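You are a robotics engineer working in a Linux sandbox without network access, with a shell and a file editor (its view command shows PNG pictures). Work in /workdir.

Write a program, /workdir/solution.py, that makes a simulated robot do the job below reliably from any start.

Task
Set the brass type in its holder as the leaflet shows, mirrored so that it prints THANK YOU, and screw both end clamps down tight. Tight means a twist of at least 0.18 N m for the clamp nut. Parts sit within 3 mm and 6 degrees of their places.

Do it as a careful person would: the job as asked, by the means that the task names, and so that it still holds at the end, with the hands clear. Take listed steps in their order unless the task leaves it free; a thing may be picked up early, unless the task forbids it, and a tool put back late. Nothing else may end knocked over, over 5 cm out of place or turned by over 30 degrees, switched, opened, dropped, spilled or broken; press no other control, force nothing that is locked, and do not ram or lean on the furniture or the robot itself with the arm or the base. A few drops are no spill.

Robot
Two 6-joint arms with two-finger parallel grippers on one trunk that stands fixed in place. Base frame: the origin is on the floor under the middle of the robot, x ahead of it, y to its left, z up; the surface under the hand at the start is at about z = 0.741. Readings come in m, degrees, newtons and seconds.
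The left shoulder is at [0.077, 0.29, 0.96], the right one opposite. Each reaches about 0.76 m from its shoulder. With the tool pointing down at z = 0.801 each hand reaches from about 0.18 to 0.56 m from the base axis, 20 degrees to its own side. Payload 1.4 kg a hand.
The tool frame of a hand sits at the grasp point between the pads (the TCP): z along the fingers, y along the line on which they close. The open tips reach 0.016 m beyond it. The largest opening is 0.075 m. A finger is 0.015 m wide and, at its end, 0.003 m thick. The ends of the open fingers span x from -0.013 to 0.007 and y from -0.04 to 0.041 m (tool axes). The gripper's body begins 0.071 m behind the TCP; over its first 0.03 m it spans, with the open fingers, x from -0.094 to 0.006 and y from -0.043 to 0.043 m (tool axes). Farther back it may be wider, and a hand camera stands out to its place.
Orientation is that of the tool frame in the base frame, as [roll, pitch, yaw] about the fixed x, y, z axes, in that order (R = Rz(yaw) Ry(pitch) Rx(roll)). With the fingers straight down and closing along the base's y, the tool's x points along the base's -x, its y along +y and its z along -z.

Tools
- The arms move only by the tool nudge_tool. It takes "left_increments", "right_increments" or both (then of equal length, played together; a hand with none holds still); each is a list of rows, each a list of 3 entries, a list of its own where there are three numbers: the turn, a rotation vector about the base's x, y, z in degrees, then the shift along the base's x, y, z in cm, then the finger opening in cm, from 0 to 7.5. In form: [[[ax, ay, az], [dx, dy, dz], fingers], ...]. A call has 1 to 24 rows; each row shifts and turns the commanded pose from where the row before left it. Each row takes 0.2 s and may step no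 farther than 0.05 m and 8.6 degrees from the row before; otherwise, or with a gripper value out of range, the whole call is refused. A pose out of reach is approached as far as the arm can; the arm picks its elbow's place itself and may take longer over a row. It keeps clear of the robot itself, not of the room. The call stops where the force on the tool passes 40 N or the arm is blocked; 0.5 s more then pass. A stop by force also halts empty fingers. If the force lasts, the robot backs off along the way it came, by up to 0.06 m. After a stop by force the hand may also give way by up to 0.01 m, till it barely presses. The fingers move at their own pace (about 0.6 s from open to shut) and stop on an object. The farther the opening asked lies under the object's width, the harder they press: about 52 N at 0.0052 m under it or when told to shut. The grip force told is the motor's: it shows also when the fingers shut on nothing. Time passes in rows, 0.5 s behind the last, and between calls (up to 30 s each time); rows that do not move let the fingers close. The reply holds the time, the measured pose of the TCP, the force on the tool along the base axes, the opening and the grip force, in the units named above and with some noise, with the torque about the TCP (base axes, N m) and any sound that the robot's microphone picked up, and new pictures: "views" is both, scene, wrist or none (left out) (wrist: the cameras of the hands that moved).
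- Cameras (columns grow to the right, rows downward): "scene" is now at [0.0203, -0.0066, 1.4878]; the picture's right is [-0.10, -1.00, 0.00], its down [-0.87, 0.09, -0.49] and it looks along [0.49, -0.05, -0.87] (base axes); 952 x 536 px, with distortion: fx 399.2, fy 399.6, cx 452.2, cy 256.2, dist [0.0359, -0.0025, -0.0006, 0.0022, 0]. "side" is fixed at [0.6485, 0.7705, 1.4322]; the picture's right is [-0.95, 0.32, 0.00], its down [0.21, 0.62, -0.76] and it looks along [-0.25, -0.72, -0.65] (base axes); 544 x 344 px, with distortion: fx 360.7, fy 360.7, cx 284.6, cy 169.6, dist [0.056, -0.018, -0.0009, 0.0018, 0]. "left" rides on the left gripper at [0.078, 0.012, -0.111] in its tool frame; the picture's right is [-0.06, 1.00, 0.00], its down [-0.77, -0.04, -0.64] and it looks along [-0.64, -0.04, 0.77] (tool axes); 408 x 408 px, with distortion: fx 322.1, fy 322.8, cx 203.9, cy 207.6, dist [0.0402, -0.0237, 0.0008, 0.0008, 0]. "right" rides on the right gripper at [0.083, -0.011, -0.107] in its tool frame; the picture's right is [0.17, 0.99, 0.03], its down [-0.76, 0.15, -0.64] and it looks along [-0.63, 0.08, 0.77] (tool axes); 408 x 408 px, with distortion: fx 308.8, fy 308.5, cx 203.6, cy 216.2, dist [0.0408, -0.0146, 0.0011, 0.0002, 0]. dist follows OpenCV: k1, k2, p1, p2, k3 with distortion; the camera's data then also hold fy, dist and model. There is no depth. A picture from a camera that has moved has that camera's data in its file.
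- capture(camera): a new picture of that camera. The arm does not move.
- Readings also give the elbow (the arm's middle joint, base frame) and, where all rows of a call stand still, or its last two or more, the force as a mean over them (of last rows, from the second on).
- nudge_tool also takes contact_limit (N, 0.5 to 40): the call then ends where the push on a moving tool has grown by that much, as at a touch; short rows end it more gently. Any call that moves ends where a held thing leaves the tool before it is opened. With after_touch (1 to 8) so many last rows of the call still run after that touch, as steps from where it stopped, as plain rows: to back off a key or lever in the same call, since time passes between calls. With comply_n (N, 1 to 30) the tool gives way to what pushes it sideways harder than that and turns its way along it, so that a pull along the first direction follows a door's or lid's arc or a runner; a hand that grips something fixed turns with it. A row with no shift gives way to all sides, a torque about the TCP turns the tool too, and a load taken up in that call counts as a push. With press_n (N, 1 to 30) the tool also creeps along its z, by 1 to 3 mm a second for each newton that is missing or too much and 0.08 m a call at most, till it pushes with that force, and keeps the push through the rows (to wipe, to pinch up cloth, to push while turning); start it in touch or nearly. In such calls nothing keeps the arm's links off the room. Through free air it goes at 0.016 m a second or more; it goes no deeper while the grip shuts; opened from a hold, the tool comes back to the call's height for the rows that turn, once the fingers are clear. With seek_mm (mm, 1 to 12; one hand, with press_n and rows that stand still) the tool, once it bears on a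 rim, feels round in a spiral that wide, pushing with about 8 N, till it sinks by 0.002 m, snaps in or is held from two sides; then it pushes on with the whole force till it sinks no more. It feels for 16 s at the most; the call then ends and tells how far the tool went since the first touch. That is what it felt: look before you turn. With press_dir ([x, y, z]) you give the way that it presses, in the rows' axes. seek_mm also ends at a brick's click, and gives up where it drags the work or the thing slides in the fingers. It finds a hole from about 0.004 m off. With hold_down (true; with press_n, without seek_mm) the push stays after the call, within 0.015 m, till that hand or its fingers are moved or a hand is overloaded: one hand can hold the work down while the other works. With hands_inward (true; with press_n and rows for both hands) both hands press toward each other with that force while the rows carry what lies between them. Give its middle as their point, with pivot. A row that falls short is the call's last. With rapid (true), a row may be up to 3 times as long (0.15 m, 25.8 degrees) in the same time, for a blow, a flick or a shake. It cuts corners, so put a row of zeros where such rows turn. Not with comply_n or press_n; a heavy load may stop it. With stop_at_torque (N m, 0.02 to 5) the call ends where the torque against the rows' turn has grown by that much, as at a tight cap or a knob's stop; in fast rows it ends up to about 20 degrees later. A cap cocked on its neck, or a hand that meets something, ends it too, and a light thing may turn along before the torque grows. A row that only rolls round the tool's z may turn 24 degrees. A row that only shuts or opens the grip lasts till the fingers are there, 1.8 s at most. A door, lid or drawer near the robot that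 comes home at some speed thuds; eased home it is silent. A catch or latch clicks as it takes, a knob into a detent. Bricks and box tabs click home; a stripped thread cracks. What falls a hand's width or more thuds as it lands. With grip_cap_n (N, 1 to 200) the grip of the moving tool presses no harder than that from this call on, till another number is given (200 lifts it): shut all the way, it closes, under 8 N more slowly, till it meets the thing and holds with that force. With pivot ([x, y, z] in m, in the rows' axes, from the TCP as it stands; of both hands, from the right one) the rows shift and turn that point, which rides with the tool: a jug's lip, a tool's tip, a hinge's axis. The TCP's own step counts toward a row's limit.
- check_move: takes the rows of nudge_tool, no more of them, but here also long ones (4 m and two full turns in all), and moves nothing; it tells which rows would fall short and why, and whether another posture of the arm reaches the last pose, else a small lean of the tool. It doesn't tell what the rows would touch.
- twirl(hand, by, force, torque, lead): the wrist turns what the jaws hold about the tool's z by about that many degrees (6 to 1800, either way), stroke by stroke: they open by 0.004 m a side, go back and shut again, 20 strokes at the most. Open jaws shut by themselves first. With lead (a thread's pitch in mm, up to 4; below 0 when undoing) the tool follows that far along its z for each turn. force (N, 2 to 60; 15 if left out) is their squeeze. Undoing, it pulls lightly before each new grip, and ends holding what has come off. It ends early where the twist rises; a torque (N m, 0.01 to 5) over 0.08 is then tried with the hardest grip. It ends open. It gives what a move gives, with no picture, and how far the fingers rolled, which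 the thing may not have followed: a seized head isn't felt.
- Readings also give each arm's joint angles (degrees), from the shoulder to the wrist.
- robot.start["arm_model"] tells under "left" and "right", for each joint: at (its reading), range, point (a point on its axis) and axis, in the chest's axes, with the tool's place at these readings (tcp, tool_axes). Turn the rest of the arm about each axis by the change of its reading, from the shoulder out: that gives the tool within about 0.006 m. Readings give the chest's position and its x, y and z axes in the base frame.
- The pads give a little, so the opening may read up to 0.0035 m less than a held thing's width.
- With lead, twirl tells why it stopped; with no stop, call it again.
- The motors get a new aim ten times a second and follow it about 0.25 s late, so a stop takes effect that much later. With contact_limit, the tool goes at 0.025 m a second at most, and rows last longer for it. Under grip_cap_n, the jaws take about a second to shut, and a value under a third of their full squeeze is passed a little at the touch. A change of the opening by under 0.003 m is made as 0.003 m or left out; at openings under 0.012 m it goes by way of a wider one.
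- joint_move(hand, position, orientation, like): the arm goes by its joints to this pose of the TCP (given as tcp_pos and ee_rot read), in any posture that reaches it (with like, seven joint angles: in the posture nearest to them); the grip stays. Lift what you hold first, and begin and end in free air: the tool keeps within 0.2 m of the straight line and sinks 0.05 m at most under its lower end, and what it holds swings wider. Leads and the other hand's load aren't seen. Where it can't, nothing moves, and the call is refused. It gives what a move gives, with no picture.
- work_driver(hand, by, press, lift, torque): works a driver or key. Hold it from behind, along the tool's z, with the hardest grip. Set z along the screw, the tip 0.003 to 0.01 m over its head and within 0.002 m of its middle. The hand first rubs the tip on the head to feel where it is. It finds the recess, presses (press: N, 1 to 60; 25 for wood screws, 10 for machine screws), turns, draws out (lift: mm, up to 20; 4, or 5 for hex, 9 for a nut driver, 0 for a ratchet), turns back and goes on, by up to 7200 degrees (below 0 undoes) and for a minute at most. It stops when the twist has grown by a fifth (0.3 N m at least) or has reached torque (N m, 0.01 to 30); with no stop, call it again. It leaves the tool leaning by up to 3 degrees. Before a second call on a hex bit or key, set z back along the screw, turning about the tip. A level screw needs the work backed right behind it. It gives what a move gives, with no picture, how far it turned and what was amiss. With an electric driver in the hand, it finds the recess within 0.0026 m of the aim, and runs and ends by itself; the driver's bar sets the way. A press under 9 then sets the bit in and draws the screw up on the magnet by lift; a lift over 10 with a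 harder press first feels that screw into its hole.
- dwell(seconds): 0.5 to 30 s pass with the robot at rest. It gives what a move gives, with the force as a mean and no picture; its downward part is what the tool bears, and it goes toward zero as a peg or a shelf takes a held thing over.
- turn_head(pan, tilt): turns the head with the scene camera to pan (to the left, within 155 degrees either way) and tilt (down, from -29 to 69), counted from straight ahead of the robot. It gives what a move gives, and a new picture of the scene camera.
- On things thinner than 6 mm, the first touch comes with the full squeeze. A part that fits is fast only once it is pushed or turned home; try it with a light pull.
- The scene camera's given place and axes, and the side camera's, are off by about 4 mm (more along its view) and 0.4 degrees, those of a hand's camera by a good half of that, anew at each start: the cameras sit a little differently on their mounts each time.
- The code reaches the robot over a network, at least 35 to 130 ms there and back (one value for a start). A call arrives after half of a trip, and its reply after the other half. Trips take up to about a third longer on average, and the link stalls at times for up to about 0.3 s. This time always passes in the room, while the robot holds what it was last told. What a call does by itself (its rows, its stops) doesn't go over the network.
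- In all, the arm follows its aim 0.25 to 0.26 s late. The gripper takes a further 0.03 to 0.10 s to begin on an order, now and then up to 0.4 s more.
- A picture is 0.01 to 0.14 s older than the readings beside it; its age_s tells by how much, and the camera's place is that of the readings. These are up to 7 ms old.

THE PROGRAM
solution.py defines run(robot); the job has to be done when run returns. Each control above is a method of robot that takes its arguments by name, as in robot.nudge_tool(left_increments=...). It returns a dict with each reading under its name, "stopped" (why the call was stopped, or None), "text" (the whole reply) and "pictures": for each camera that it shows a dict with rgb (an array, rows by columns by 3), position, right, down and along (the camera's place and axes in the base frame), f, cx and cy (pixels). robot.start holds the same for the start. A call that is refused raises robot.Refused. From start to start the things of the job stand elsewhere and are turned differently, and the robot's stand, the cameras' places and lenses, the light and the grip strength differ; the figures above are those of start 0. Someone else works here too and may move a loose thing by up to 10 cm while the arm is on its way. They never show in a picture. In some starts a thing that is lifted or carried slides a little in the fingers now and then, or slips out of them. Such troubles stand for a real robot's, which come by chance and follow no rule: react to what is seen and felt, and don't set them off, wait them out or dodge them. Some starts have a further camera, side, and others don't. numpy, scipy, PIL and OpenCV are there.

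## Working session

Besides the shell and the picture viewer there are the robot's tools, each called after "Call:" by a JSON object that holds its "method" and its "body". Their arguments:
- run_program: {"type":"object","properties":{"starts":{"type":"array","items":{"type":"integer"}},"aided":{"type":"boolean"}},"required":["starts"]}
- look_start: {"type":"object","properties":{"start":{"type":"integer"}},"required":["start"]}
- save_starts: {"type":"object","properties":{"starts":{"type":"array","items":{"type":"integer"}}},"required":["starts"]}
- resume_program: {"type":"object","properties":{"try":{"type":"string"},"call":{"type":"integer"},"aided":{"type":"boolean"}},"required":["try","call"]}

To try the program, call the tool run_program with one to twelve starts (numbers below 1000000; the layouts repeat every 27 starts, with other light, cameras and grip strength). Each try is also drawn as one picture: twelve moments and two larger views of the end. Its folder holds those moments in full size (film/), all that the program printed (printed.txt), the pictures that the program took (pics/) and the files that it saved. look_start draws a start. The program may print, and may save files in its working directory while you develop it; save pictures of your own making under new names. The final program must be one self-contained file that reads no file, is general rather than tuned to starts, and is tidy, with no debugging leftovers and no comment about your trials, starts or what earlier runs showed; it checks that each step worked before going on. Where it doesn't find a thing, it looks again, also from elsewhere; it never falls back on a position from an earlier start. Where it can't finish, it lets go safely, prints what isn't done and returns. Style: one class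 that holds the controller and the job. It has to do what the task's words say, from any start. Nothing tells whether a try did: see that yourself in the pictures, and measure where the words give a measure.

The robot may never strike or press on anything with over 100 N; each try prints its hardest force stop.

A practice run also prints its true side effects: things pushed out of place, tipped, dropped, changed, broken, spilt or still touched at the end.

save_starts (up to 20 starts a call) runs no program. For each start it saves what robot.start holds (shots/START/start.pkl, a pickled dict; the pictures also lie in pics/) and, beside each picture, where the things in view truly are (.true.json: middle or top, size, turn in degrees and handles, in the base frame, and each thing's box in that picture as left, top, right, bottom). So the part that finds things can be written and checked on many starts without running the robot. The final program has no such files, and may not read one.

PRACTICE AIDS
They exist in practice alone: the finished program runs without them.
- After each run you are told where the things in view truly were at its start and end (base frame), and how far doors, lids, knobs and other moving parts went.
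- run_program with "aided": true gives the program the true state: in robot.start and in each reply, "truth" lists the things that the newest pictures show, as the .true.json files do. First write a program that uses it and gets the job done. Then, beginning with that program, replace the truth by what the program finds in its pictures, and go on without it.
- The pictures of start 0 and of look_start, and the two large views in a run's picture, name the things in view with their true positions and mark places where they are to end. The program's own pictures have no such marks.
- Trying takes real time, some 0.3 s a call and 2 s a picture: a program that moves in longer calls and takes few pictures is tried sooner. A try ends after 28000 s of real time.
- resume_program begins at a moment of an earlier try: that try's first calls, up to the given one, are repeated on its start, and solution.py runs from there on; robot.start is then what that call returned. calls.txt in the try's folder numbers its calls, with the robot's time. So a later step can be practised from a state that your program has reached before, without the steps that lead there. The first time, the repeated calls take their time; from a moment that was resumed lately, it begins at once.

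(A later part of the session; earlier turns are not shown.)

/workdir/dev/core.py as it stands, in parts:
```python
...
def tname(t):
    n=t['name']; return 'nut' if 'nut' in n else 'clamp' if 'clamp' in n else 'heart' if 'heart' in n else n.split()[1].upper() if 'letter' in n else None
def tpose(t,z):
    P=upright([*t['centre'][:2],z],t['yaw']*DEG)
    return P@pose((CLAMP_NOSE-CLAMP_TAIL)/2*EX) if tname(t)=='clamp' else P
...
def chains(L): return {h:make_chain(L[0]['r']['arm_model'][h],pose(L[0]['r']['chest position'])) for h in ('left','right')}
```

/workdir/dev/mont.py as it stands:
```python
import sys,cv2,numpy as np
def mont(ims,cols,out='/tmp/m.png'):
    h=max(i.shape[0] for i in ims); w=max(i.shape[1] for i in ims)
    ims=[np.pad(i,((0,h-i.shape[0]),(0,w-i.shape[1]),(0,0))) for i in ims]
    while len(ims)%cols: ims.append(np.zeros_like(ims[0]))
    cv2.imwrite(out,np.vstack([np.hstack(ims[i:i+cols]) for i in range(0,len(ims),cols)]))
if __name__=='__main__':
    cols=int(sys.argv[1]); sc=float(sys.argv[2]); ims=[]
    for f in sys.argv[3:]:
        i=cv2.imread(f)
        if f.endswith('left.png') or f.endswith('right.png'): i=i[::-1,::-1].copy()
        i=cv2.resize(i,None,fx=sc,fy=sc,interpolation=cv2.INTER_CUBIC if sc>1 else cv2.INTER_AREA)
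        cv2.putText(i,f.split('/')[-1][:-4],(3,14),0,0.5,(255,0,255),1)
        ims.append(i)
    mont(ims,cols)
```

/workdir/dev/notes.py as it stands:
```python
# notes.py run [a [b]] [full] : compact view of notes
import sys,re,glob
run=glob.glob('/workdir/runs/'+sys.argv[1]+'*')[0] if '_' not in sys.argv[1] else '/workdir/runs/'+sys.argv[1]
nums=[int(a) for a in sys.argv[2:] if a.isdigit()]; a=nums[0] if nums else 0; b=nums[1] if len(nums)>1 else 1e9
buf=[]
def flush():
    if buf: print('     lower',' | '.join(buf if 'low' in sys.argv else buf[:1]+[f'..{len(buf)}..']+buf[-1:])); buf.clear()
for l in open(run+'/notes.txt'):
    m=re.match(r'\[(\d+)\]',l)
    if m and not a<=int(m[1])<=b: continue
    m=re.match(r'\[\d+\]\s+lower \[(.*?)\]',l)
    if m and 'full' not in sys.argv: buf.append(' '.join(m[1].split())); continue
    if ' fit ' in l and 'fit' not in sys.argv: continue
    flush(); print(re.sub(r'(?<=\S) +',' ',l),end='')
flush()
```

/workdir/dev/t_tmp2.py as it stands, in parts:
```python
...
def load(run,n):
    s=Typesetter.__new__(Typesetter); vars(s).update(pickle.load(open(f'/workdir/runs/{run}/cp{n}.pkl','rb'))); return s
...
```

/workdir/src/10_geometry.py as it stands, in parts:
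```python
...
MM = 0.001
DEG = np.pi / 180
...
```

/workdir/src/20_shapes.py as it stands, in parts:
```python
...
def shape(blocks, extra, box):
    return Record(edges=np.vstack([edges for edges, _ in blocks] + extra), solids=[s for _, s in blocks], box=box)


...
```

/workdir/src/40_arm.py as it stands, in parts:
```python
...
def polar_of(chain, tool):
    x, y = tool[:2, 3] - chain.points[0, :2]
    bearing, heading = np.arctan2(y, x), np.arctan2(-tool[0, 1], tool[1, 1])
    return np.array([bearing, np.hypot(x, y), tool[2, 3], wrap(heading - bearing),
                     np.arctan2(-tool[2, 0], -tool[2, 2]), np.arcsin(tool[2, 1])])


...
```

Call:
{"method": "run_program", "body": {"starts": [34,61,39,66,35], "aided": true}}

```text
start 34: the program ran to its end; ended at 226 s after 135 calls; force stops 0; side effects: none; picture: runs/035_start34/film.png
truly, at the start (base frame, m): letter t type middle [0.604, 0.18, 0.747], turned -2.0 degrees; letter h type middle [0.484, 0.16, 0.747], turned 134.0 degrees; letter a type middle [0.406, -0.01, 0.747], turned -74.0 degrees; letter n type middle [0.699, -0.086, 0.747], turned -98.0 degrees; letter k type middle [0.572, 0.247, 0.747], turned 173.0 degrees; heart type middle [0.384, 0.271, 0.747], turned 106.0 degrees; letter y type middle [0.449, 0.097, 0.747], turned -43.0 degrees; letter o type middle [0.456, -0.032, 0.747], turned -147.0 degrees; letter u type middle [0.53, 0.33, 0.747], turned -145.0 degrees; end clamp middle [0.488, 0.046, 0.74], turned -43.0 degrees; end clamp middle [0.68, 0.005, 0.74], turned 58.0 degrees; clamp nut middle [0.518, -0.294, 0.741], turned -87.0 degrees; clamp nut middle [0.411, 0.38, 0.741], turned 12.0 degrees
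truly, at the end (base frame, m): letter t type middle [0.604, 0.18, 0.747], turned -2.0 degrees; letter h type middle [0.484, 0.16, 0.747], turned 134.0 degrees; letter a type middle [0.406, -0.01, 0.747], turned -74.0 degrees; letter n type middle [0.323, 0.0, 0.747], turned 45.0 degrees; letter k type middle [0.572, 0.247, 0.747], turned 173.0 degrees; heart type middle [0.384, 0.271, 0.747], turned 106.0 degrees; letter y type middle [0.449, 0.097, 0.747], turned -43.0 degrees; letter o type middle [0.456, -0.032, 0.747], turned -147.0 degrees; letter u type middle [0.53, 0.33, 0.747], turned -145.0 degrees; end clamp middle [0.488, 0.046, 0.74], turned -43.0 degrees; end clamp middle [0.356, 0.053, 0.74], turned 45.0 degrees; clamp nut middle [0.518, -0.294, 0.741], turned -87.0 degrees; clamp nut middle [0.411, 0.38, 0.741], turned 12.0 degrees
True
calls 135 pics 43 t 226 real 159 cpu 12

start 61: the program ran to its end; ended at 197 s after 113 calls; force stops 0; side effects: none; picture: runs/035_start61/film.png
truly, at the start (base frame, m): letter t type middle [0.604, 0.181, 0.747], turned -2.0 degrees; letter h type middle [0.483, 0.161, 0.747], turned 134.0 degrees; letter a type middle [0.406, -0.01, 0.747], turned -74.0 degrees; letter n type middle [0.699, -0.086, 0.747], turned -98.0 degrees; letter k type middle [0.572, 0.247, 0.747], turned 173.0 degrees; heart type middle [0.384, 0.271, 0.747], turned 106.0 degrees; letter y type middle [0.449, 0.097, 0.747], turned -43.0 degrees; letter o type middle [0.456, -0.032, 0.747], turned -147.0 degrees; letter u type middle [0.53, 0.33, 0.747], turned -145.0 degrees; end clamp middle [0.488, 0.046, 0.74], turned -43.0 degrees; end clamp middle [0.68, 0.005, 0.74], turned 58.0 degrees; clamp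 nut middle [0.518, -0.294, 0.741], turned -87.0 degrees; clamp nut middle [0.411, 0.38, 0.741], turned 12.0 degrees
truly, at the end (base frame, m): letter t type middle [0.604, 0.181, 0.747], turned -2.0 degrees; letter h type middle [0.483, 0.161, 0.747], turned 134.0 degrees; letter a type middle [0.406, -0.01, 0.747], turned -74.0 degrees; letter n type middle [0.637, -0.143, 0.747], turned -98.0 degrees; letter k type middle [0.572, 0.247, 0.747], turned 173.0 degrees; heart type middle [0.384, 0.271, 0.747], turned 106.0 degrees; letter y type middle [0.449, 0.097, 0.747], turned -43.0 degrees; letter o type middle [0.456, -0.032, 0.747], turned -147.0 degrees; letter u type middle [0.53, 0.33, 0.747], turned -145.0 degrees; end clamp middle [0.488, 0.046, 0.74], turned -43.0 degrees; end clamp middle [0.314, -0.002, 0.74], turned 30.0 degrees; clamp nut middle [0.518, -0.294, 0.741], turned -87.0 degrees; clamp nut middle [0.411, 0.38, 0.741], turned 12.0 degrees
Setback: the N is not where it was
True
calls 113 pics 41 t 197 real 145 cpu 13

start 39: the program ran to its end; ended at 440 s after 215 calls; force stops 0; side effects: none; picture: runs/035_start39/film.png
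truly, at the start (base frame, m): letter t type middle [0.465, -0.002, 0.749], turned 127.0 degrees; letter h type middle [0.706, 0.021, 0.749], turned 133.0 degrees; letter a type middle [0.384, -0.001, 0.749], turned -121.0 degrees; letter n type middle [0.651, 0.283, 0.749], turned -75.0 degrees; letter k type middle [0.555, -0.167, 0.749], turned -80.0 degrees; heart type middle [0.645, 0.146, 0.749], turned -129.0 degrees; letter y type middle [0.418, 0.298, 0.749], turned 111.0 degrees; letter o type middle [0.513, -0.305, 0.749], turned 126.0 degrees; letter u type middle [0.6, 0.299, 0.749], turned -168.0 degrees; end clamp middle [0.505, -0.398, 0.742], turned 85.0 degrees; end clamp middle [0.453, 0.083, 0.742], turned -151.0 degrees; clamp nut middle [0.486, 0.373, 0.743], turned 103.0 degrees; clamp nut middle [0.394, -0.21, 0.743], turned 157.0 degrees
truly, at the end (base frame, m): letter t type middle [0.465, -0.002, 0.749], turned 127.0 degrees; letter h type middle [0.698, -0.055, 0.749], turned 162.0 degrees; letter a type middle [0.384, -0.001, 0.749], turned -121.0 degrees; letter n type middle [0.651, 0.283, 0.749], turned -75.0 degrees; letter k type middle [0.555, -0.167, 0.749], turned -80.0 degrees; heart type middle [0.323, 0.003, 0.749], turned -45.0 degrees; letter y type middle [0.418, 0.298, 0.749], turned 111.0 degrees; letter o type middle [0.513, -0.305, 0.749], turned 126.0 degrees; letter u type middle [0.6, 0.299, 0.749], turned -168.0 degrees; end clamp middle [0.505, -0.398, 0.742], turned 85.0 degrees; end clamp middle [0.453, 0.083, 0.742], turned -151.0 degrees; clamp nut middle [0.486, 0.373, 0.743], turned 103.0 degrees; clamp nut middle [0.394, -0.21, 0.743], turned 157.0 degrees; proof card middle [0.826, -0.136, 0.844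], turned -101.0 degrees; leaflet middle [0.833, 0.29, 0.87], turned -95.0 degrees
Setback: a pose is beyond the left arm's reach
Setback: the H is not where it was
Setback: the H is not where it was
Setback: the H is not where it was
Setback: the H is not where it was
Setback: the H is not where it was
Setback: the H is not where it was
Setback: the H is not where it was
Setback: the H is not where it was
Setback: the H is not where it was
False
calls 215 pics 70 t 440 real 307 cpu 33

start 66: the program ran to its end; ended at 137 s after 80 calls; force stops 0; side effects: none; picture: runs/035_start66/film.png
truly, at the start (base frame, m): letter t type middle [0.465, -0.002, 0.749], turned 127.0 degrees; letter h type middle [0.706, 0.021, 0.749], turned 133.0 degrees; letter a type middle [0.384, -0.001, 0.749], turned -121.0 degrees; letter n type middle [0.651, 0.283, 0.749], turned -75.0 degrees; letter k type middle [0.555, -0.167, 0.749], turned -80.0 degrees; heart type middle [0.645, 0.146, 0.749], turned -129.0 degrees; letter y type middle [0.418, 0.298, 0.749], turned 111.0 degrees; letter o type middle [0.513, -0.305, 0.749], turned 126.0 degrees; letter u type middle [0.6, 0.299, 0.749], turned -168.0 degrees; end clamp middle [0.505, -0.398, 0.742], turned 85.0 degrees; end clamp middle [0.453, 0.083, 0.742], turned -151.0 degrees; clamp nut middle [0.486, 0.373, 0.743], turned 103.0 degrees; clamp nut middle [0.394, -0.21, 0.743], turned 157.0 degrees
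truly, at the end (base frame, m): letter t type middle [0.465, -0.002, 0.749], turned 127.0 degrees; letter h type middle [0.323, 0.006, 0.749], turned 60.0 degrees; letter a type middle [0.384, -0.001, 0.749], turned -121.0 degrees; letter n type middle [0.651, 0.283, 0.749], turned -75.0 degrees; letter k type middle [0.555, -0.167, 0.749], turned -80.0 degrees; heart type middle [0.645, 0.146, 0.749], turned -129.0 degrees; letter y type middle [0.418, 0.298, 0.749], turned 111.0 degrees; letter o type middle [0.513, -0.305, 0.749], turned 126.0 degrees; letter u type middle [0.6, 0.299, 0.749], turned -168.0 degrees; end clamp middle [0.505, -0.398, 0.742], turned 85.0 degrees; end clamp middle [0.453, 0.083, 0.742], turned -151.0 degrees; clamp nut middle [0.486, 0.373, 0.743], turned 103.0 degrees; clamp nut middle [0.394, -0.21, 0.743], turned 157.0 degrees
True
calls 80 pics 33 t 137 real 96 cpu 9

start 35: the program ran to its end; ended at 131 s after 76 calls; force stops 0; side effects: none; picture: runs/035_start35/film.png
truly, at the start (base frame, m): letter t type middle [0.695, -0.02, 0.753], turned 56.0 degrees; letter h type middle [0.571, -0.057, 0.753], turned 4.0 degrees; letter a type middle [0.478, 0.292, 0.753], turned 24.0 degrees; letter n type middle [0.55, 0.035, 0.753], turned 6.0 degrees; letter k type middle [0.378, -0.095, 0.753], turned 120.0 degrees; heart type middle [0.571, -0.18, 0.753], turned 38.0 degrees; letter y type middle [0.366, 0.054, 0.753], turned 128.0 degrees; letter o type middle [0.516, 0.168, 0.753], turned -70.0 degrees; letter u type middle [0.394, 0.241, 0.753], turned 104.0 degrees; end clamp middle [0.569, -0.383, 0.746], turned 156.0 degrees; end clamp middle [0.539, 0.277, 0.746], turned -139.0 degrees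; clamp nut middle [0.413, -0.211, 0.747], turned -16.0 degrees; clamp nut middle [0.503, -0.393, 0.747], turned 163.0 degrees; proof card middle [0.725, -0.271, 0.848], turned -93.0 degrees
truly, at the end (base frame, m): letter t type middle [0.318, -0.002, 0.753], turned -31.0 degrees; letter h type middle [0.571, -0.057, 0.753], turned 4.0 degrees; letter a type middle [0.478, 0.292, 0.753], turned 24.0 degrees; letter n type middle [0.55, 0.035, 0.753], turned 6.0 degrees; letter k type middle [0.378, -0.095, 0.753], turned 120.0 degrees; heart type middle [0.571, -0.18, 0.753], turned 38.0 degrees; letter y type middle [0.366, 0.054, 0.753], turned 128.0 degrees; letter o type middle [0.516, 0.168, 0.753], turned -70.0 degrees; letter u type middle [0.394, 0.241, 0.753], turned 104.0 degrees; end clamp middle [0.569, -0.383, 0.746], turned 156.0 degrees; end clamp middle [0.539, 0.277, 0.746], turned -139.0 degrees; clamp nut middle [0.413, -0.211, 0.747], turned -16.0 degrees; clamp nut middle [0.503, -0.393, 0.747], turned 163.0 degrees
True
calls 76 pics 33 t 130 real 100 cpu 9
```

```bash
cd /workdir/dev; for s in 34 61 66 35; do echo == $s; python3 notes.py 035_start$s 50 | grep -E "MOVE|SWEEP|swept|grasp err|width|moved by|SETBACK|touched"; done; echo == 39; python3 notes.py 035_start39 50 135 fit | grep -v "odd" | cut -c1-170 | head -70
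```

```text
== 34
[59] MOVE N right 270.0 47.0 -7.0 False 9.58
[69] grasp error [-0.4 1. -0.2 0. -0.1 0.8]
[70] width 16.3 17.6
[71] moved by closing [ 0.4 0.7 -0. 0. -0.4 -0.6]
[82] touched down [ 0.3 -0.7 2.1 -0. -0.2 -0.1]
[86] SWEEP clamp right [ 22.7 686.1 753.6 -86.8 -0. 45. ] [-34.9 72. 0. ] 60.69
[100] swept [ 5.5 -2. 3.9 0.2 -1.2 -0.5]
[108] MOVE clamp left 270.0 36.0 0.0 False 5.7
[119] grasp error [ 0.4 -0.5 0.5 -0.4 0. -0. ]
[120] width 49.6 50.6
[121] moved by closing [-0.2 -2. -0. 0. -0.4 0.3]
[131] touched down [-0. -4.1 -1. -1. -0.1 -0.2]
== 61
[55] MOVE N right 270.0 47.0 -7.0 False 9.13
[58] SETBACK the N is not where it was
[67] SWEEP clamp right [ 23.2 686.3 749.6 -86.8 -0. 45. ] [-35.5 71.7 0. ] 60.83
[78] swept [ 5.1 -2.8 4.5 0.2 -1.1 -0.6]
[87] MOVE clamp left 270.0 36.0 0.0 False 5.68
[97] grasp error [ 0.4 -0.5 -1. -0.3 -0.3 0.1]
[98] width 49.5 50.6
[99] moved by closing [-0.5 0.1 0. -0. -0.3 -0.1]
[109] touched down [ 0.4 -1.9 -0.3 -0.9 -0.3 -0.3]
== 66
[53] MOVE H left 180.0 55.0 2.0 False 12.81
[64] grasp error [-1.8 0.3 -0.9 -0.5 0. -0.1]
[65] width 19.9 21.0
[66] moved by closing [-7.6 -0.2 -0. -0.2 0. 0.4]
[76] touched down [-1.3 -0.2 -2.4 0.1 0.1 0.3]
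== 35
[53] MOVE T left 270.0 55.0 -7.0 False 9.94
[59] grasp error [-0.1 0.3 -0.8 -0.7 0.1 -0.5]
[60] width 14.9 15.5
[61] moved by closing [ 0.3 -0.1 -0. -0. 0.1 0.8]
[72] touched down [-0.8 -1.8 -0.8 -0.4 0.5 0.2]
== 39
[50] recognise [488. 370.] [('nut', 0.9, 1.0)]
[50] fit recognise nut 1.00 48 [0. 0. 0. 0. 0. 0.]
[53] MOVE H left 180.0 55.0 4.0 False 15.14
[56] fit track H 0.80 90 [-5. -2.8 2.8 -0.3 1.4 0.4]
[56] SETBACK a pose is beyond the left arm's reach
[56] CHECKPOINT gather 
[56] MOVE heart left 90.0 36.0 0.0 False 6.77
[60] fit track heart 0.83 82 [ 4.2 -6.2 -2.9 -1.7 0.3 -0. ]
[62] fit track heart 0.86 82 [ 0.5 -1.5 -0.8 -1. 0.4 0.2]
     lower 0.2 0.7 7.8 | ..8.. | 1. 0.2 -0.8
[69] grasp error [-0.2 0.6 1.1 -0.1 0. 0.3]
[70] width 19.9 21.0
[71] fit grip 0.90 60 [ 0.1 -4.4 1.2 -1.3 -0.2 0.2]
[71] moved by closing [-0.8 -2.1 -0. 0. 0.3 -0.2]
[76] fit grip 0.93 60 [-0. -0.2 0. -0.1 -0. -0. ]
[76] fit holder 0.92 147 [ 1.1 0.6 -1.5 -1.2 0.7 -0.2]
     lower -2.3 0.2 7.4 | ..5.. | -1.4 0.4 7.
[82] touched down [-1.3 0.5 -0.2 -0.1 0.1 -0. ]
[86] fit holder 0.92 145 [ 0.7 0.6 0.1 -1.1 0.4 -0.1]
[86] fit track heart 0.89 82 [-0.7 1. 0.2 -1.3 0.4 -0.2]
[86] CHECKPOINT gather 
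[86] SWEEP H left [-21.4 704.2 751.7 97.6 -0. -55. ] [-19. -77.7 0. ] 35.89
[90] fit track H 0.65 104 [ 5.2 1.4 -3. -1.3 -0.3 0.6]
[92] fit track H 0.69 104 [ 0.8 0.1 -1.8 0.1 0.4 -0.1]
     lower -0.6 0.1 5.1 | ..4.. | -1.2 0.3 0.5
[97] swept [ 0.7 1.4 -0.6 0.2 -0.1 0.3]
[103] recognise [688.4 -62.3] [('H', 0.96, 0.94)]
[103] fit recognise H 0.94 104 [0. 0. 0. 0. 0. 0.]
[103] CHECKPOINT gather 
[105] SWEEP H left [-26.9 726.2 752. 87.8 -0. -55. ] [-38.9 -69.9 0. ] 59.49
[110] fit track H 0.39 104 [-1. 7.6 -0.9 -0.6 -0.7 0.6]
[110] SETBACK the H is not where it was
[110] CHECKPOINT gather 
[119] recognise [696. -58.] [('H', 0.94, 0.92)]
[119] fit recognise H 0.92 104 [0. 0. 0. 0. 0. 0.]
[122] SWEEP H left [-26.7 723.7 752. 87.8 -0. -55. ] [-38.7 -70. 0. ] 59.6
[125] fit track H 0.26 104 [ 0.3 -0.1 0.6 0. -0.4 -0.3]
[125] SETBACK the H is not where it was
[125] CHECKPOINT gather 
[133] recognise [698. -58.] [('H', 0.93, 0.95)]
[133] fit recognise H 0.95 104 [0. 0. 0. 0. 0. 0.]
```

```bash
cd /workdir/dev; python3 show.py 035_start39 3 1 56 90 92 103 110 125; cp /tmp/m.png /tmp/m1.png; python3 - <<'E'
import cv2,numpy as np,subprocess
a=cv2.imread('/tmp/m1.png'); c=cv2.imread('/workdir/runs/035_start39/chart3.png')[:200]; 
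cv2.imwrite('/tmp/m.png',np.vstack([a,np.pad(c,((0,0),(0,a.shape[1]-c.shape[1]),(0,0)))]))
E
```

```text
(no output)
```

View /tmp/m.png

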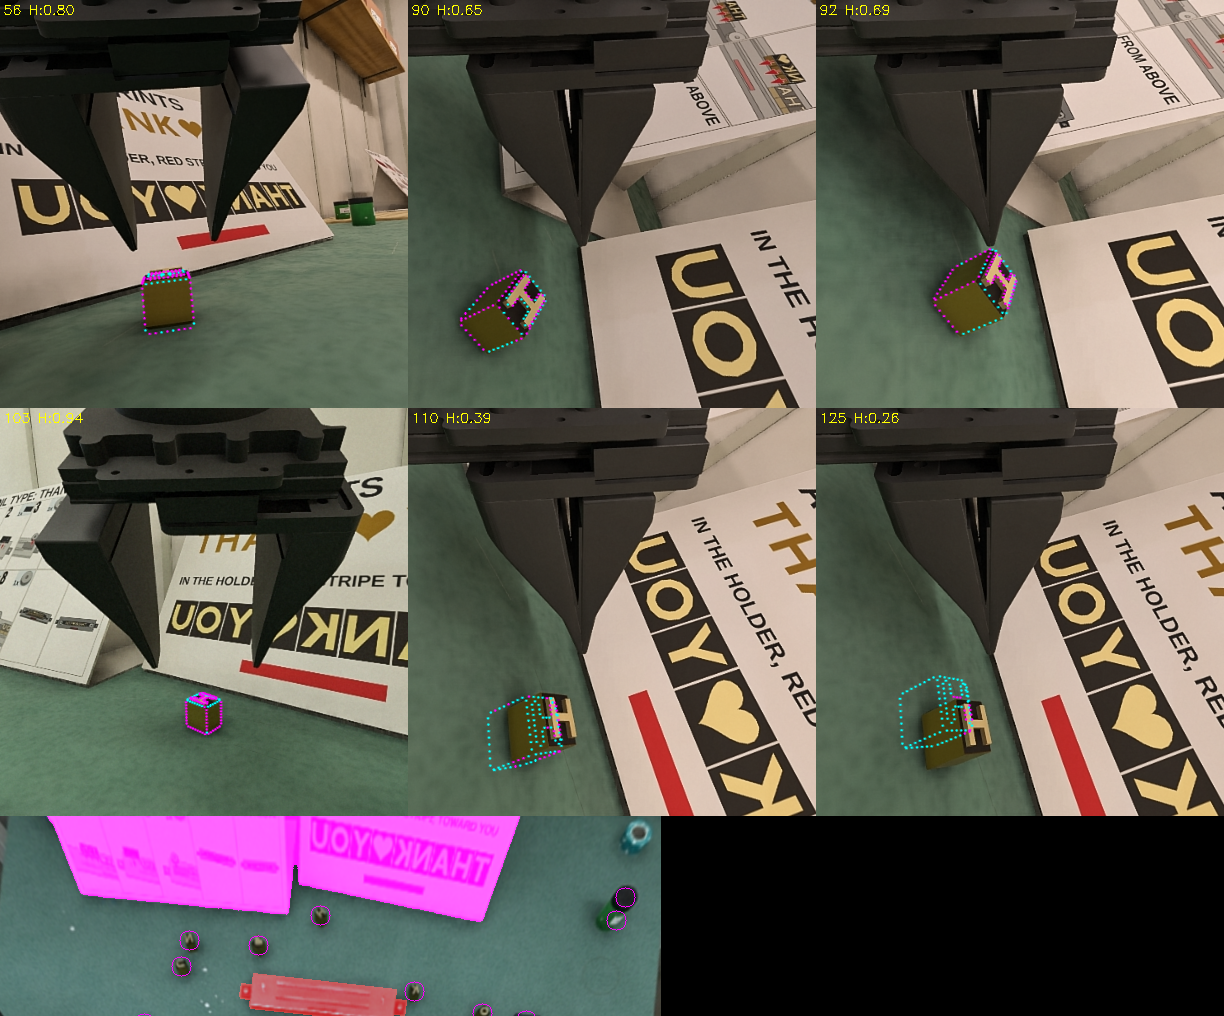

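```bash
cd /workdir/dev; cat > drift.py <<'E'
from core import *
np.set_printoptions(precision=1)
L=pickle.load(open(f'/workdir/runs/{sys.argv[1]}/log.pkl','rb')); C=chains(L)
for e in L:
    if not int(sys.argv[2])<=e['n']<=int(sys.argv[3]): continue
    for f in e['fits']:
        h=list(e['r']['pictures'])[0]
        if h=='scene' or f['tag']=='grip': continue
        P=e['camera']@f['pose']; G=e['camera']@f['guess']; name=f['tag'].split()[-1]
        T=[tpose(t,t['foot_top_z'][0]) for t in e['r'].get('truth',[]) if tname(t)==name]
        d=min(((P-t)[:3,3]*1e3 for t in T),key=np.linalg.norm) if T else P[:3,3]*1e3
        print(e['n'],h[0],f['tag'][:3],name,f"{f['share']:.2f}",'seen-true',d,'innov',(P-G)[:3,3]*1e3,'tilt',P[:2,2]/DEG,'polar',(polar_of(C[h],e['tool'][h])/[DEG,MM,MM,DEG,DEG,DEG]).round().astype(int))
E
python3 drift.py 035_start39 4 135
```

```text
6 l hol holder 0.99 seen-true [550.6   2.5 762. ] innov [ 11.8 -12.3  13.5] tilt [-3.   3.2] polar [-25 499 887   0  22   0]
8 l hol holder 0.98 seen-true [537.5  15.1 746.8] innov [-2.7  0.6 -2. ] tilt [ 0.4 -0.1] polar [-21 500 860  60  22   0]
10 l hol holder 0.97 seen-true [540.   12.2 748.5] innov [ 0.5 -1.8 -0.4] tilt [0.3 0.5] polar [-31 499 838 -50  22   0]
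15 r hol holder 0.98 seen-true [538.2   4.7 740.7] innov [-1.9 -8.9 -7.4] tilt [ 4.2 -0.2] polar [ 28 500 888   0  22   0]
17 r hol holder 1.00 seen-true [544.2  14.1 751.3] innov [2.1 1.9 2.2] tilt [-0.7  0.1] polar [ 24 501 860 -60  21   0]
19 r hol holder 0.99 seen-true [542.8  11.8 746.6] innov [ 0.2 -0.7 -2.3] tilt [ 0.9 -0.2] polar [ 33 499 839  50  22   0]
24 r hol holder 1.00 seen-true [542.9  12.2 748.6] innov [ 0.4 -4.4 -0.5] tilt [ 0.2 -0. ] polar [ 43 441 821   0   0   0]
24 r rec A 0.96 seen-true [-0.2 -1.2 -1.2] innov [0. 0. 0.] tilt [0.9 0.4] polar [ 43 441 821   0   0   0]
26 r hol holder 1.00 seen-true [543.6  12.7 747.9] innov [-0.5  1.9  0.3] tilt [-0.  0.] polar [ 36 500 821   0  14   0]
26 r rec T 0.98 seen-true [-3.4 -3.2  2.5] innov [0. 0. 0.] tilt [3.  2.2] polar [ 36 500 821   0  14   0]
28 r hol holder 0.79 seen-true [542.9  13.  748.2] innov [-6.6  3.5  2.1] tilt [-0.4  0.3] polar [ 15 510 823   0  15   0]
28 r rec K 0.96 seen-true [-2.9  1.2 -0.1] innov [0. 0. 0.] tilt [-0.1  0. ] polar [ 15 510 823   0  15   0]
30 r hol holder 1.00 seen-true [543.7  13.1 747.7] innov [ 2.9 -5.3 -4.7] tilt [ 0.1 -0.4] polar [ 15 345 824   0   0   0]
30 r rec nut 0.98 seen-true [-2.8 -1.3 -0.7] innov [0. 0. 0.] tilt [-0.6  0.1] polar [ 15 345 824   0   0   0]
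32 r rec O 0.95 seen-true [-7.   2.4 -1.1] innov [0. 0. 0.] tilt [1.5 0.4] polar [ -1 450 822   0   0   0]
34 r rec clamp 0.97 seen-true [-5.1  0.2  2.1] innov [0. 0. 0.] tilt [-0.5  0. ] polar [ -9 445 821   0   0   0]
38 l rec H 0.90 seen-true [ 2.2 -3.4 -0. ] innov [0. 0. 0.] tilt [ 1.2 -1. ] polar [-23 647 826   0  41   0]
40 l hol holder 0.98 seen-true [542.7  13.4 748.6] innov [-2.   0.8 -0.7] tilt [ 0.1 -0.1] polar [-32 437 821   0   0   0]
40 l rec clamp 0.96 seen-true [-1.1 -2.7 -0.9] innov [0. 0. 0.] tilt [-0.3  0.1] polar [-32 437 821   0   0   0]
42 l rec heart 0.81 seen-true [10.1 -6.4 -0.2] innov [0. 0. 0.] tilt [ 1.4 -0.9] polar [-15 609 823   0  28   0]
44 l rec N 0.90 seen-true [ 5.8 -4.1  0.3] innov [0. 0. 0.] tilt [-1.3 -0.4] polar [ -2 597 820   0  28   0]
46 l rec U 0.89 seen-true [ 5.9 -3.4 -0.9] innov [0. 0. 0.] tilt [ 0.3 -0.2] polar [  0 541 821   0  15   0]
48 l hol holder 1.00 seen-true [543.1  12.9 747.9] innov [-2.5 -0.5 -1. ] tilt [-0.3 -0.1] polar [ -1 360 822   0   0   0]
48 l rec Y 0.92 seen-true [ 2.9 -3.9 -4.8] innov [0. 0. 0.] tilt [0.2 3.2] polar [ -1 360 822   0   0   0]
50 l rec nut 1.00 seen-true [-1.  -1.2 -0.3] innov [0. 0. 0.] tilt [-0.2  0.1] polar [  9 433 823   0   0   0]
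56 l tra H 0.80 seen-true [ 7.3 -5.8  2.6] innov [ 5.5 -1.8  2.8] tilt [-1.2  0.8] polar [-24 699 788 -24  54   0]
60 l tra heart 0.83 seen-true [ 1.3 -5.2 -3.5] innov [-7.4  0.7 -2.9] tilt [ 1.1 -1.3] polar [-15 611 797 -25  36   0]
62 l tra heart 0.86 seen-true [ 3.  -4.6 -0.9] innov [-1.4  0.5 -0.8] tilt [ 0.5 -1. ] polar [-15 605 771 -25  36   0]
76 l hol holder 0.92 seen-true [543.8  11.5 746.3] innov [ 0.5 -1.1 -1.5] tilt [ 1.2 -0.8] polar [-50 397 787  95  36   0]
86 l hol holder 0.92 seen-true [543.2  12.  747.5] innov [ 0.5 -0.8  0.1] tilt [ 0.9 -0.3] polar [-49 396 793  94  36   0]
86 l tra heart 0.89 seen-true [-3.4 -0.5  0.1] innov [0.2 1.2 0.2] tilt [1.2 0.7] polar [-49 396 793  94  36   0]
90 l tra H 0.65 seen-true [-1.1 -3.7 -3. ] innov [-4.5  2.9 -3. ] tilt [-0.8 -1.1] polar [-21 703 784  98   0 -55]
92 l tra H 0.69 seen-true [ 0.7 -4.9 -1.5] innov [-0.6  0.6 -1.8] tilt [-0.2  0.3] polar [-21 700 755  98   0 -55]
103 r rec H 0.94 seen-true [-3.7  1.5  1.7] innov [0. 0. 0.] tilt [ 1. -0.] polar [ 21 612 823   0  40   0]
110 l tra H 0.39 seen-true [-4.6 -5.9 -0.6] innov [-1.4 -7.5 -0.9] tilt [ 0.5 -0.8] polar [-27 726 782  88   0 -55]
119 r rec H 0.92 seen-true [-5.4  4.3  2.9] innov [0. 0. 0.] tilt [ 1.2 -0.5] polar [ 21 618 825   0  40   0]
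125 l tra H 0.26 seen-true [-4.8  4.8  0.8] innov [-0.2  0.2  0.6] tilt [ 0.4 -0.1] polar [-27 723 780  88   0 -55]
133 r rec H 0.95 seen-true [-6.7  4.8  3. ] innov [0. 0. 0.] tilt [ 1.4 -0.4] polar [ 21 623 825   0  40   0]
```

```bash
cd /workdir; wc -l src/*; cat src/50_settings* src/60_control* src/62_move*
```

```text
  124 src/10_geometry.py
  133 src/20_shapes.py
  101 src/25_grasp.py
  240 src/30_vision.py
   91 src/35_bench.py
  179 src/40_arm.py
   42 src/50_settings.py
   91 src/60_control.py
  138 src/62_move.py
  208 src/64_look.py
   96 src/66_plan.py
  314 src/68_job.py
    4 src/90_run.py
 1761 total


# ---------------------------------------------------------------- settings

FULL_OPENING = 75 * MM
TRAVEL_HEIGHT = 85 * MM
# How far each joint's command must lead it while it turns up and while it turns down.
FRICTION_LAG = np.array([[0.44, 0.55, 0.2, 0.25, 0.35, 0.3], [-0.44, -0.9, -0.3, -0.2, -0.4, -0.3]]) * DEG
MOUNT_SPREAD = np.diag([2 * MM, 2 * MM, 3 * MM, 0.12 * DEG, 0.12 * DEG, 0.12 * DEG]) ** 2
HEAD_DIRECTIONS = ((0, 58), (18, 52), (-18, 52), (0, 68))
THREAD_LENGTH, THREAD_LEAD = 5.5 * MM, 1 * MM / (2 * np.pi)
SNUG_TORQUE = 0.16
# A nut is tight once so many small turns in a row have each taken more than this twist.
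TIGHT = ((2, 0.33), (7, 0.22))
STOCK = (*ROW, "clamp", "clamp", "nut", "nut")
# Farther than this from both arms, the hand's camera comes so low in a grasp that the set row would be in its way.
FAR = 0.625
CARD_SLOPE = 0.45
STAGES = ((0.33, 0), (0.39, 0.2), (0.39, -0.2))
# How far a part may shift and turn in the fingers unnoticed, in the tool's axes.
GRIP_SIGMA = np.array([1.2 * MM, 0.15 * MM, 1.2 * MM, 0.4 * DEG, 3 * DEG, 0.4 * DEG])


def leaflet():
    """The steps in their order.

    Each names the part, its seat on the holder, the height of the rim that it must pass, how far to the left
    it keeps while it passes its neighbour's top, and how far to the right it is then eased.
    """
    def step(name, seat, rim, way_in=0.0, snug=0.0):
        return Record(name=name, seat=seat, rim=rim, way_in=way_in, snug=snug, part=None, turned=0.0, done=False)

    def fastening(side, way_in, snug):
        seat, rim = upright((side * STUD_PLACE, 0, BEVEL), 0 if side > 0 else np.pi), STUD_HEIGHT - BEVEL
        return [step("clamp", seat, rim, way_in, snug), step("nut", shifted(seat, CLAMP_HEIGHT * EZ), THREAD_LENGTH)]

    steps, edge = fastening(1, 0, -0.9 * MM), STUD_PLACE - CLAMP_NOSE
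    gap = (2 * edge - sum(TYPE_WIDTH.values())) / (len(ROW) + 1)
    for name in ROW:
        edge -= TYPE_WIDTH[name] + gap
        steps.append(step(name, pose((edge + TYPE_WIDTH[name] / 2, 0, BEVEL)), RAIL_HEIGHT - BEVEL, 3.5 * MM, 0.3 * MM))
    return steps + fastening(-1, 2 * MM, 0)


# ---------------------------------------------------------------- the controller and the job

class Setback(Exception):
    """A step that did not work."""


class Typesetter:
    """Moves both arms, keeps the estimate of the bench up to date and does the job step by step."""

    def __init__(self, robot):
        self.robot = robot
        self.belief = Record(mean=np.zeros(0), spread=np.zeros((0, 0)))
        self.arms = [self.make_arm(hand, side) for hand, side in (("left", 1), ("right", -1))]
        self.bench_slot = add_unknowns(self.belief, [0.741], [10 * MM])
        self.head_slots = add_unknowns(self.belief, np.zeros(6), np.r_[3 * MM, 3 * MM, 5 * MM, np.full(3, 0.3 * DEG)])
        self.holder_slots = add_unknowns(self.belief, np.zeros(3), np.ones(3))
        self.parts, self.room, self.steps = [], None, leaflet()
        self.take_readings(robot.start)

    def make_arm(self, hand, side):
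        start = self.robot.start
        chain = make_chain(start["arm_model"][hand], pose(start["chest position"], np.transpose(start["chest axes"])))
        arm = Record(hand=hand, side=side, chain=chain, slots=add_unknowns(self.belief, 0 * ARM_SIGMA, ARM_SIGMA),
                     joints=chain.zero, command=chain.zero, lag=FRICTION_LAG.copy(), opening=FULL_OPENING, passed=[],
                     mount=None, mount_spread=MOUNT_SPREAD, parked=False, adrift=True, held=None, grip=None, look=None)
        for swing, reach in ((-40, 0.42), (0, 0.35)):
            joints = solve_joints(chain, polar_pose(chain, side * swing * DEG, reach, 0.8))
            assimilate(self.belief, lambda mean: true_pose(chain, mean[arm.slots], joints), arm.slots,
                       forward(chain, joints), np.diag([1, 1, 1, 0, 0, 0]) / (7 * MM) ** 2)
        return arm

    # ------------------------------------------------------------ readings and estimates

    def call(self, control, **arguments):
        reply = getattr(self.robot, control)(**arguments)
        self.take_readings(reply)
        return reply

    def take_readings(self, reply):
        for arm in self.arms:
            if arm.hand + "_tcp_pos" not in reply:
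                continue
            arm.reading = pose(reply[arm.hand + "_tcp_pos"],
                               Rotation.from_euler("xyz", reply[arm.hand + "_ee_rot"], degrees=True).as_matrix())
            coarse = np.array(reply[arm.hand + "_joint angles"])[MOVING_JOINTS] * DEG
            motors = solve_joints(arm.chain, arm.reading)
            if motors is None or np.abs(motors - coarse).max() > 0.4 * DEG:
                motors = coarse
            joints = arm.joints
            for passed in (motors,) if reply.get("stopped") else (*arm.passed, motors):
                joints = np.clip(joints, passed - BACKLASH, passed + BACKLASH)
            moved = (np.abs(joints - arm.joints) - 0.15 * DEG).clip(0)
            fade_unknowns(self.belief, arm.slots[PLAY], np.exp(-moved / (4 * DEG) - moved.sum() / (60 * DEG)), PLAY_SIZE)
            arm.joints, arm.motors, arm.passed, arm.width = joints, motors, [], reply[arm.hand + "_width"]
            if reply.get("stopped"):
                arm.command, arm.adrift = motors, True
            arm.force, arm.torque = np.array(reply[arm.hand + "_force"]), np.array(reply[arm.hand + "_wrist_torque"])

    def tool(self, arm, mean=None):
        return true_pose(arm.chain, (self.belief.mean if mean is None else mean)[arm.slots], arm.joints)

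    def joints_for(self, arm, tool):
        return readings_for(arm.chain, self.belief.mean[arm.slots], tool)

    def bench(self, mean=None):
        return (self.belief.mean if mean is None else mean)[self.bench_slot[0]]

    def standing(self, slots, level, mean=None):
        x, y, yaw = (self.belief.mean if mean is None else mean)[slots]
        return upright((x, y, self.bench(mean) + level), yaw)

    def holder(self, mean=None):
        return self.standing(self.holder_slots, PLATE_THICKNESS, mean)

    def place_of(self, part, mean=None):
        return self.standing(part.slots, part.level, mean)

    def middle_of(self, part):
        return apply(self.place_of(part), (*PLANS[part.name][0][:2], 0))

    def remoteness(self, point):
        return min(polar_of(arm.chain, pose(point))[1] for arm in self.arms)

    def lying(self):
        return [part for part in self.parts if all(part is not arm.held for arm in self.arms)]

    def obstacles(self, but=None):
        return np.vstack([ground_plan("holder", self.holder())]
                         + [ground_plan(part.name, self.place_of(part)) for part in self.lying() if part is not but])

    # ------------------------------------------------------------ moving

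    def anchor(self, arm, joints):
        """Commands the pose outright, so that the rows that follow start from a known one."""
        tool = forward(arm.chain, joints)
        arm.command, arm.adrift = joints, False
        self.call("joint_move", hand=arm.hand, position=tool[:3, 3].tolist(),
                  orientation=Rotation.from_matrix(tool[:3, :3]).as_euler("xyz", degrees=True).tolist())

    def drive(self, arm, commands, opening=None, passed=(), **stop):
        """Sends one row for each of the joint commands; False if a stop on torque, when asked for, ended them."""
        arm.opening, arm.parked = arm.opening if opening is None else min(opening, FULL_OPENING), False
        for first in range(0, len(commands), 24):
            batch, arm.passed = commands[first:first + 24], passed if first + 24 >= len(commands) else ()
            tools = [forward(arm.chain, joints) for joints in (arm.command, *batch)]
            steps = [mismatch(*pair) for pair in zip(tools, tools[1:])]
            rows = [[(step[3:] / DEG).tolist(), (100 * step[:3]).tolist(), 100 * arm.opening] for step in steps]
            arm.command = batch[-1]
            reply = self.call("nudge_tool", **{arm.hand + "_increments": rows}, **stop)
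            if reply["stopped"]:
                self.say("STOPPED", reply["stopped"])
                if stop and "torque" in reply["stopped"]:
                    return False
                raise Setback(reply["stopped"])
            if "out of reach" in reply["text"]:
                self.anchor(arm, arm.command)
        return True

    def set_fingers(self, arm, opening):
        self.drive(arm, [arm.command] * 2, opening)

    def follow(self, arm, tools, pace=1.0, opening=None, **stop):
        """Leads the tool through the poses, asking as much more of each joint as friction holds it back."""
        path = [self.joints_for(arm, tool) for tool in tools]
        if min(freedom(arm.chain, joints) for joints in path) < 0:
            raise Setback(f"a pose is beyond the {arm.hand} arm's reach")
        commands, strain, reached, run = [], arm.command - arm.joints, arm.joints, np.zeros(6)
        for joints in eased(arm.chain, [arm.joints, *path], pace):
            step = np.where(np.abs(joints - reached) > 0.12 * DEG, joints - reached, 0)
            strain = np.select([step > 0, step < 0], arm.lag, strain)
            reached, run = reached + step, np.where(step * run < 0, step, run + step)
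            commands.append(joints + strain)
        finished = self.drive(arm, commands + commands[-1:], opening, path[:-1], **stop)
        if not stop:
            surprise = (arm.command - arm.joints - arm.lag).clip(-0.4 * DEG, 0.4 * DEG)
            arm.lag += 0.25 * np.array([run > 3 * DEG, run < -3 * DEG]) * surprise
        return finished

    def glide(self, arm, tool, pace=0.3, opening=None):
        """Moves the tool straight to the pose."""
        start = self.tool(arm)
        step = mismatch(start, tool)
        count = 1 + int(max(np.linalg.norm(step[:3]) / (10 * MM), np.linalg.norm(step[3:]) / (5 * DEG)))
        self.follow(arm, [shifted(turned(start, share * step[3:], start[:3, 3]), share * step[:3])
                          for share in np.arange(1, count + 1) / count], pace, opening)

    def lower(self, arm, tool, point=TIP * EZ):
        """Lets the tool down by small steps, steering a point of it with the wrist, till it is at the pose or borne."""
        outward = rotation(polar_of(arm.chain, tool)[0] * EZ)
        way, heights = np.sign(arm.command - arm.joints - arm.lag.mean(0))[4], []
        while len(heights) < 5 or heights[-5] - heights[-1] > 1.2 * MM:
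            radial, sideways, rise = (apply(tool, point) - apply(self.tool(arm), point)) @ outward
            self.say("     lower", -np.array([radial, sideways, rise]) * 1e3, (arm.command - arm.joints) / DEG)
            in_line = np.hypot(radial, sideways) < 1.4 * MM + max(-rise, 0) / 2
            if in_line and rise > -0.8 * MM:
                return
            slopes, command = outward.T @ slopes_at(arm.chain, arm.joints, point)[:3], arm.command.copy()
            if abs(sideways) > 0.3 * MM:
                change = np.clip(0.7 * sideways / slopes[1, 4], -0.4 * DEG, 0.4 * DEG)
                command[4] += change + (np.sign(change) - way) * 0.15 * DEG
                way = np.sign(change)
            push = 0.55 * radial
            if abs(radial) > 1 * MM:
                command[3] += np.sign(radial) * np.clip(0.4 * abs(radial), 0.7 * MM, 1.6 * MM) / slopes[0, 3]
                push = 0
            command = solve_joints(arm.chain, shifted(forward(arm.chain, command), outward @ [push, 0, -1.4 * MM * in_line]))
            if freedom(arm.chain, command) < 0:
                return
            self.drive(arm, [command] * 2)
            heights.append(apply(self.tool(arm), point)[2])

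    def headroom(self, arm, tool, joints):
        """The hand's distance from the robot's own stand and from the cards, which lean back as they rise."""
        wrist = true_pose(arm.chain, self.belief.mean[arm.slots], np.r_[joints[:4], 90 * DEG, 0])
        points = np.vstack([apply(tool, hand_skin(arm.mount, 35 * MM)), apply(wrist, WRIST_SKIN)])
        shadows = points - (CARD_SLOPE * (points[:, 2:] - self.bench()) + 7 * MM) * EX
        return min(self.room[map_cells(shadows)].min(), points[:, 0].min() - 0.18)

    def route(self, arm, start, end):
        """Poses on an arc about the arm's stand, drawn in or out as far as it takes to pass the cards and the robot."""
        first, last = polar_of(arm.chain, start), polar_of(arm.chain, end)
        shares = np.linspace(0, 1, 3 + int(np.abs((last - first) / [4 * DEG, 0.02, 0.02, 10 * DEG, 6 * DEG, 6 * DEG]).max()))[1:-1]
        best, widest = None, -1
        for inward in (0, 0.03, -0.03, 0.06, -0.06, 0.1, -0.1, 0.15, -0.15):
            polars = first + shares[:, None] * (last - first)
            polars[:, 1] -= inward * np.sqrt(np.sin(np.pi * shares))
            tools = [polar_pose(arm.chain, *polar) for polar in polars]
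            path = [self.joints_for(arm, tool) for tool in tools]
            if min(freedom(arm.chain, joints) for joints in path) < 0:
                continue
            room = min(self.headroom(arm, tool, joints) for tool, joints in zip(tools, path))
            if room > widest + 3 * MM:
                best, widest = tools, room
            if widest > 40 * MM:
                break
        if widest <= 0:
            raise Setback(f"there is no free way for the {arm.hand} arm")
        return best + [end]

    def raised(self, tool):
        return shifted(tool, max(self.bench() + TRAVEL_HEIGHT - tool[2, 3], 0) * EZ)

    def travel(self, arm, tool, opening=None):
        """Moves the tool up, across and down to the pose."""
        start, end = self.raised(self.tool(arm)), self.raised(tool)
        if start[2, 3] > self.tool(arm)[2, 3] + 15 * MM:
            self.glide(arm, start)
        if arm.adrift:
            self.anchor(arm, arm.command)
        self.follow(arm, self.route(arm, start, end), 0.7 if arm.held else 1.0, opening)
        if end[2, 3] > tool[2, 3]:
            self.glide(arm, tool)

    def park(self, arm):
        if arm.parked:
            return
        tool = pose((0.3, 0.47 * arm.side, 1.0), tool_axes(30 * DEG * arm.side, 0))
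        if self.tool(arm)[2, 3] < tool[2, 3] - 0.06:
            self.travel(arm, tool)
        self.anchor(arm, solve_joints(arm.chain, tool))
        arm.parked = True

    def use(self, arm):
        """Clears the bench for this arm."""
        for other in self.arms:
            if other is not arm:
                self.park(other)
```

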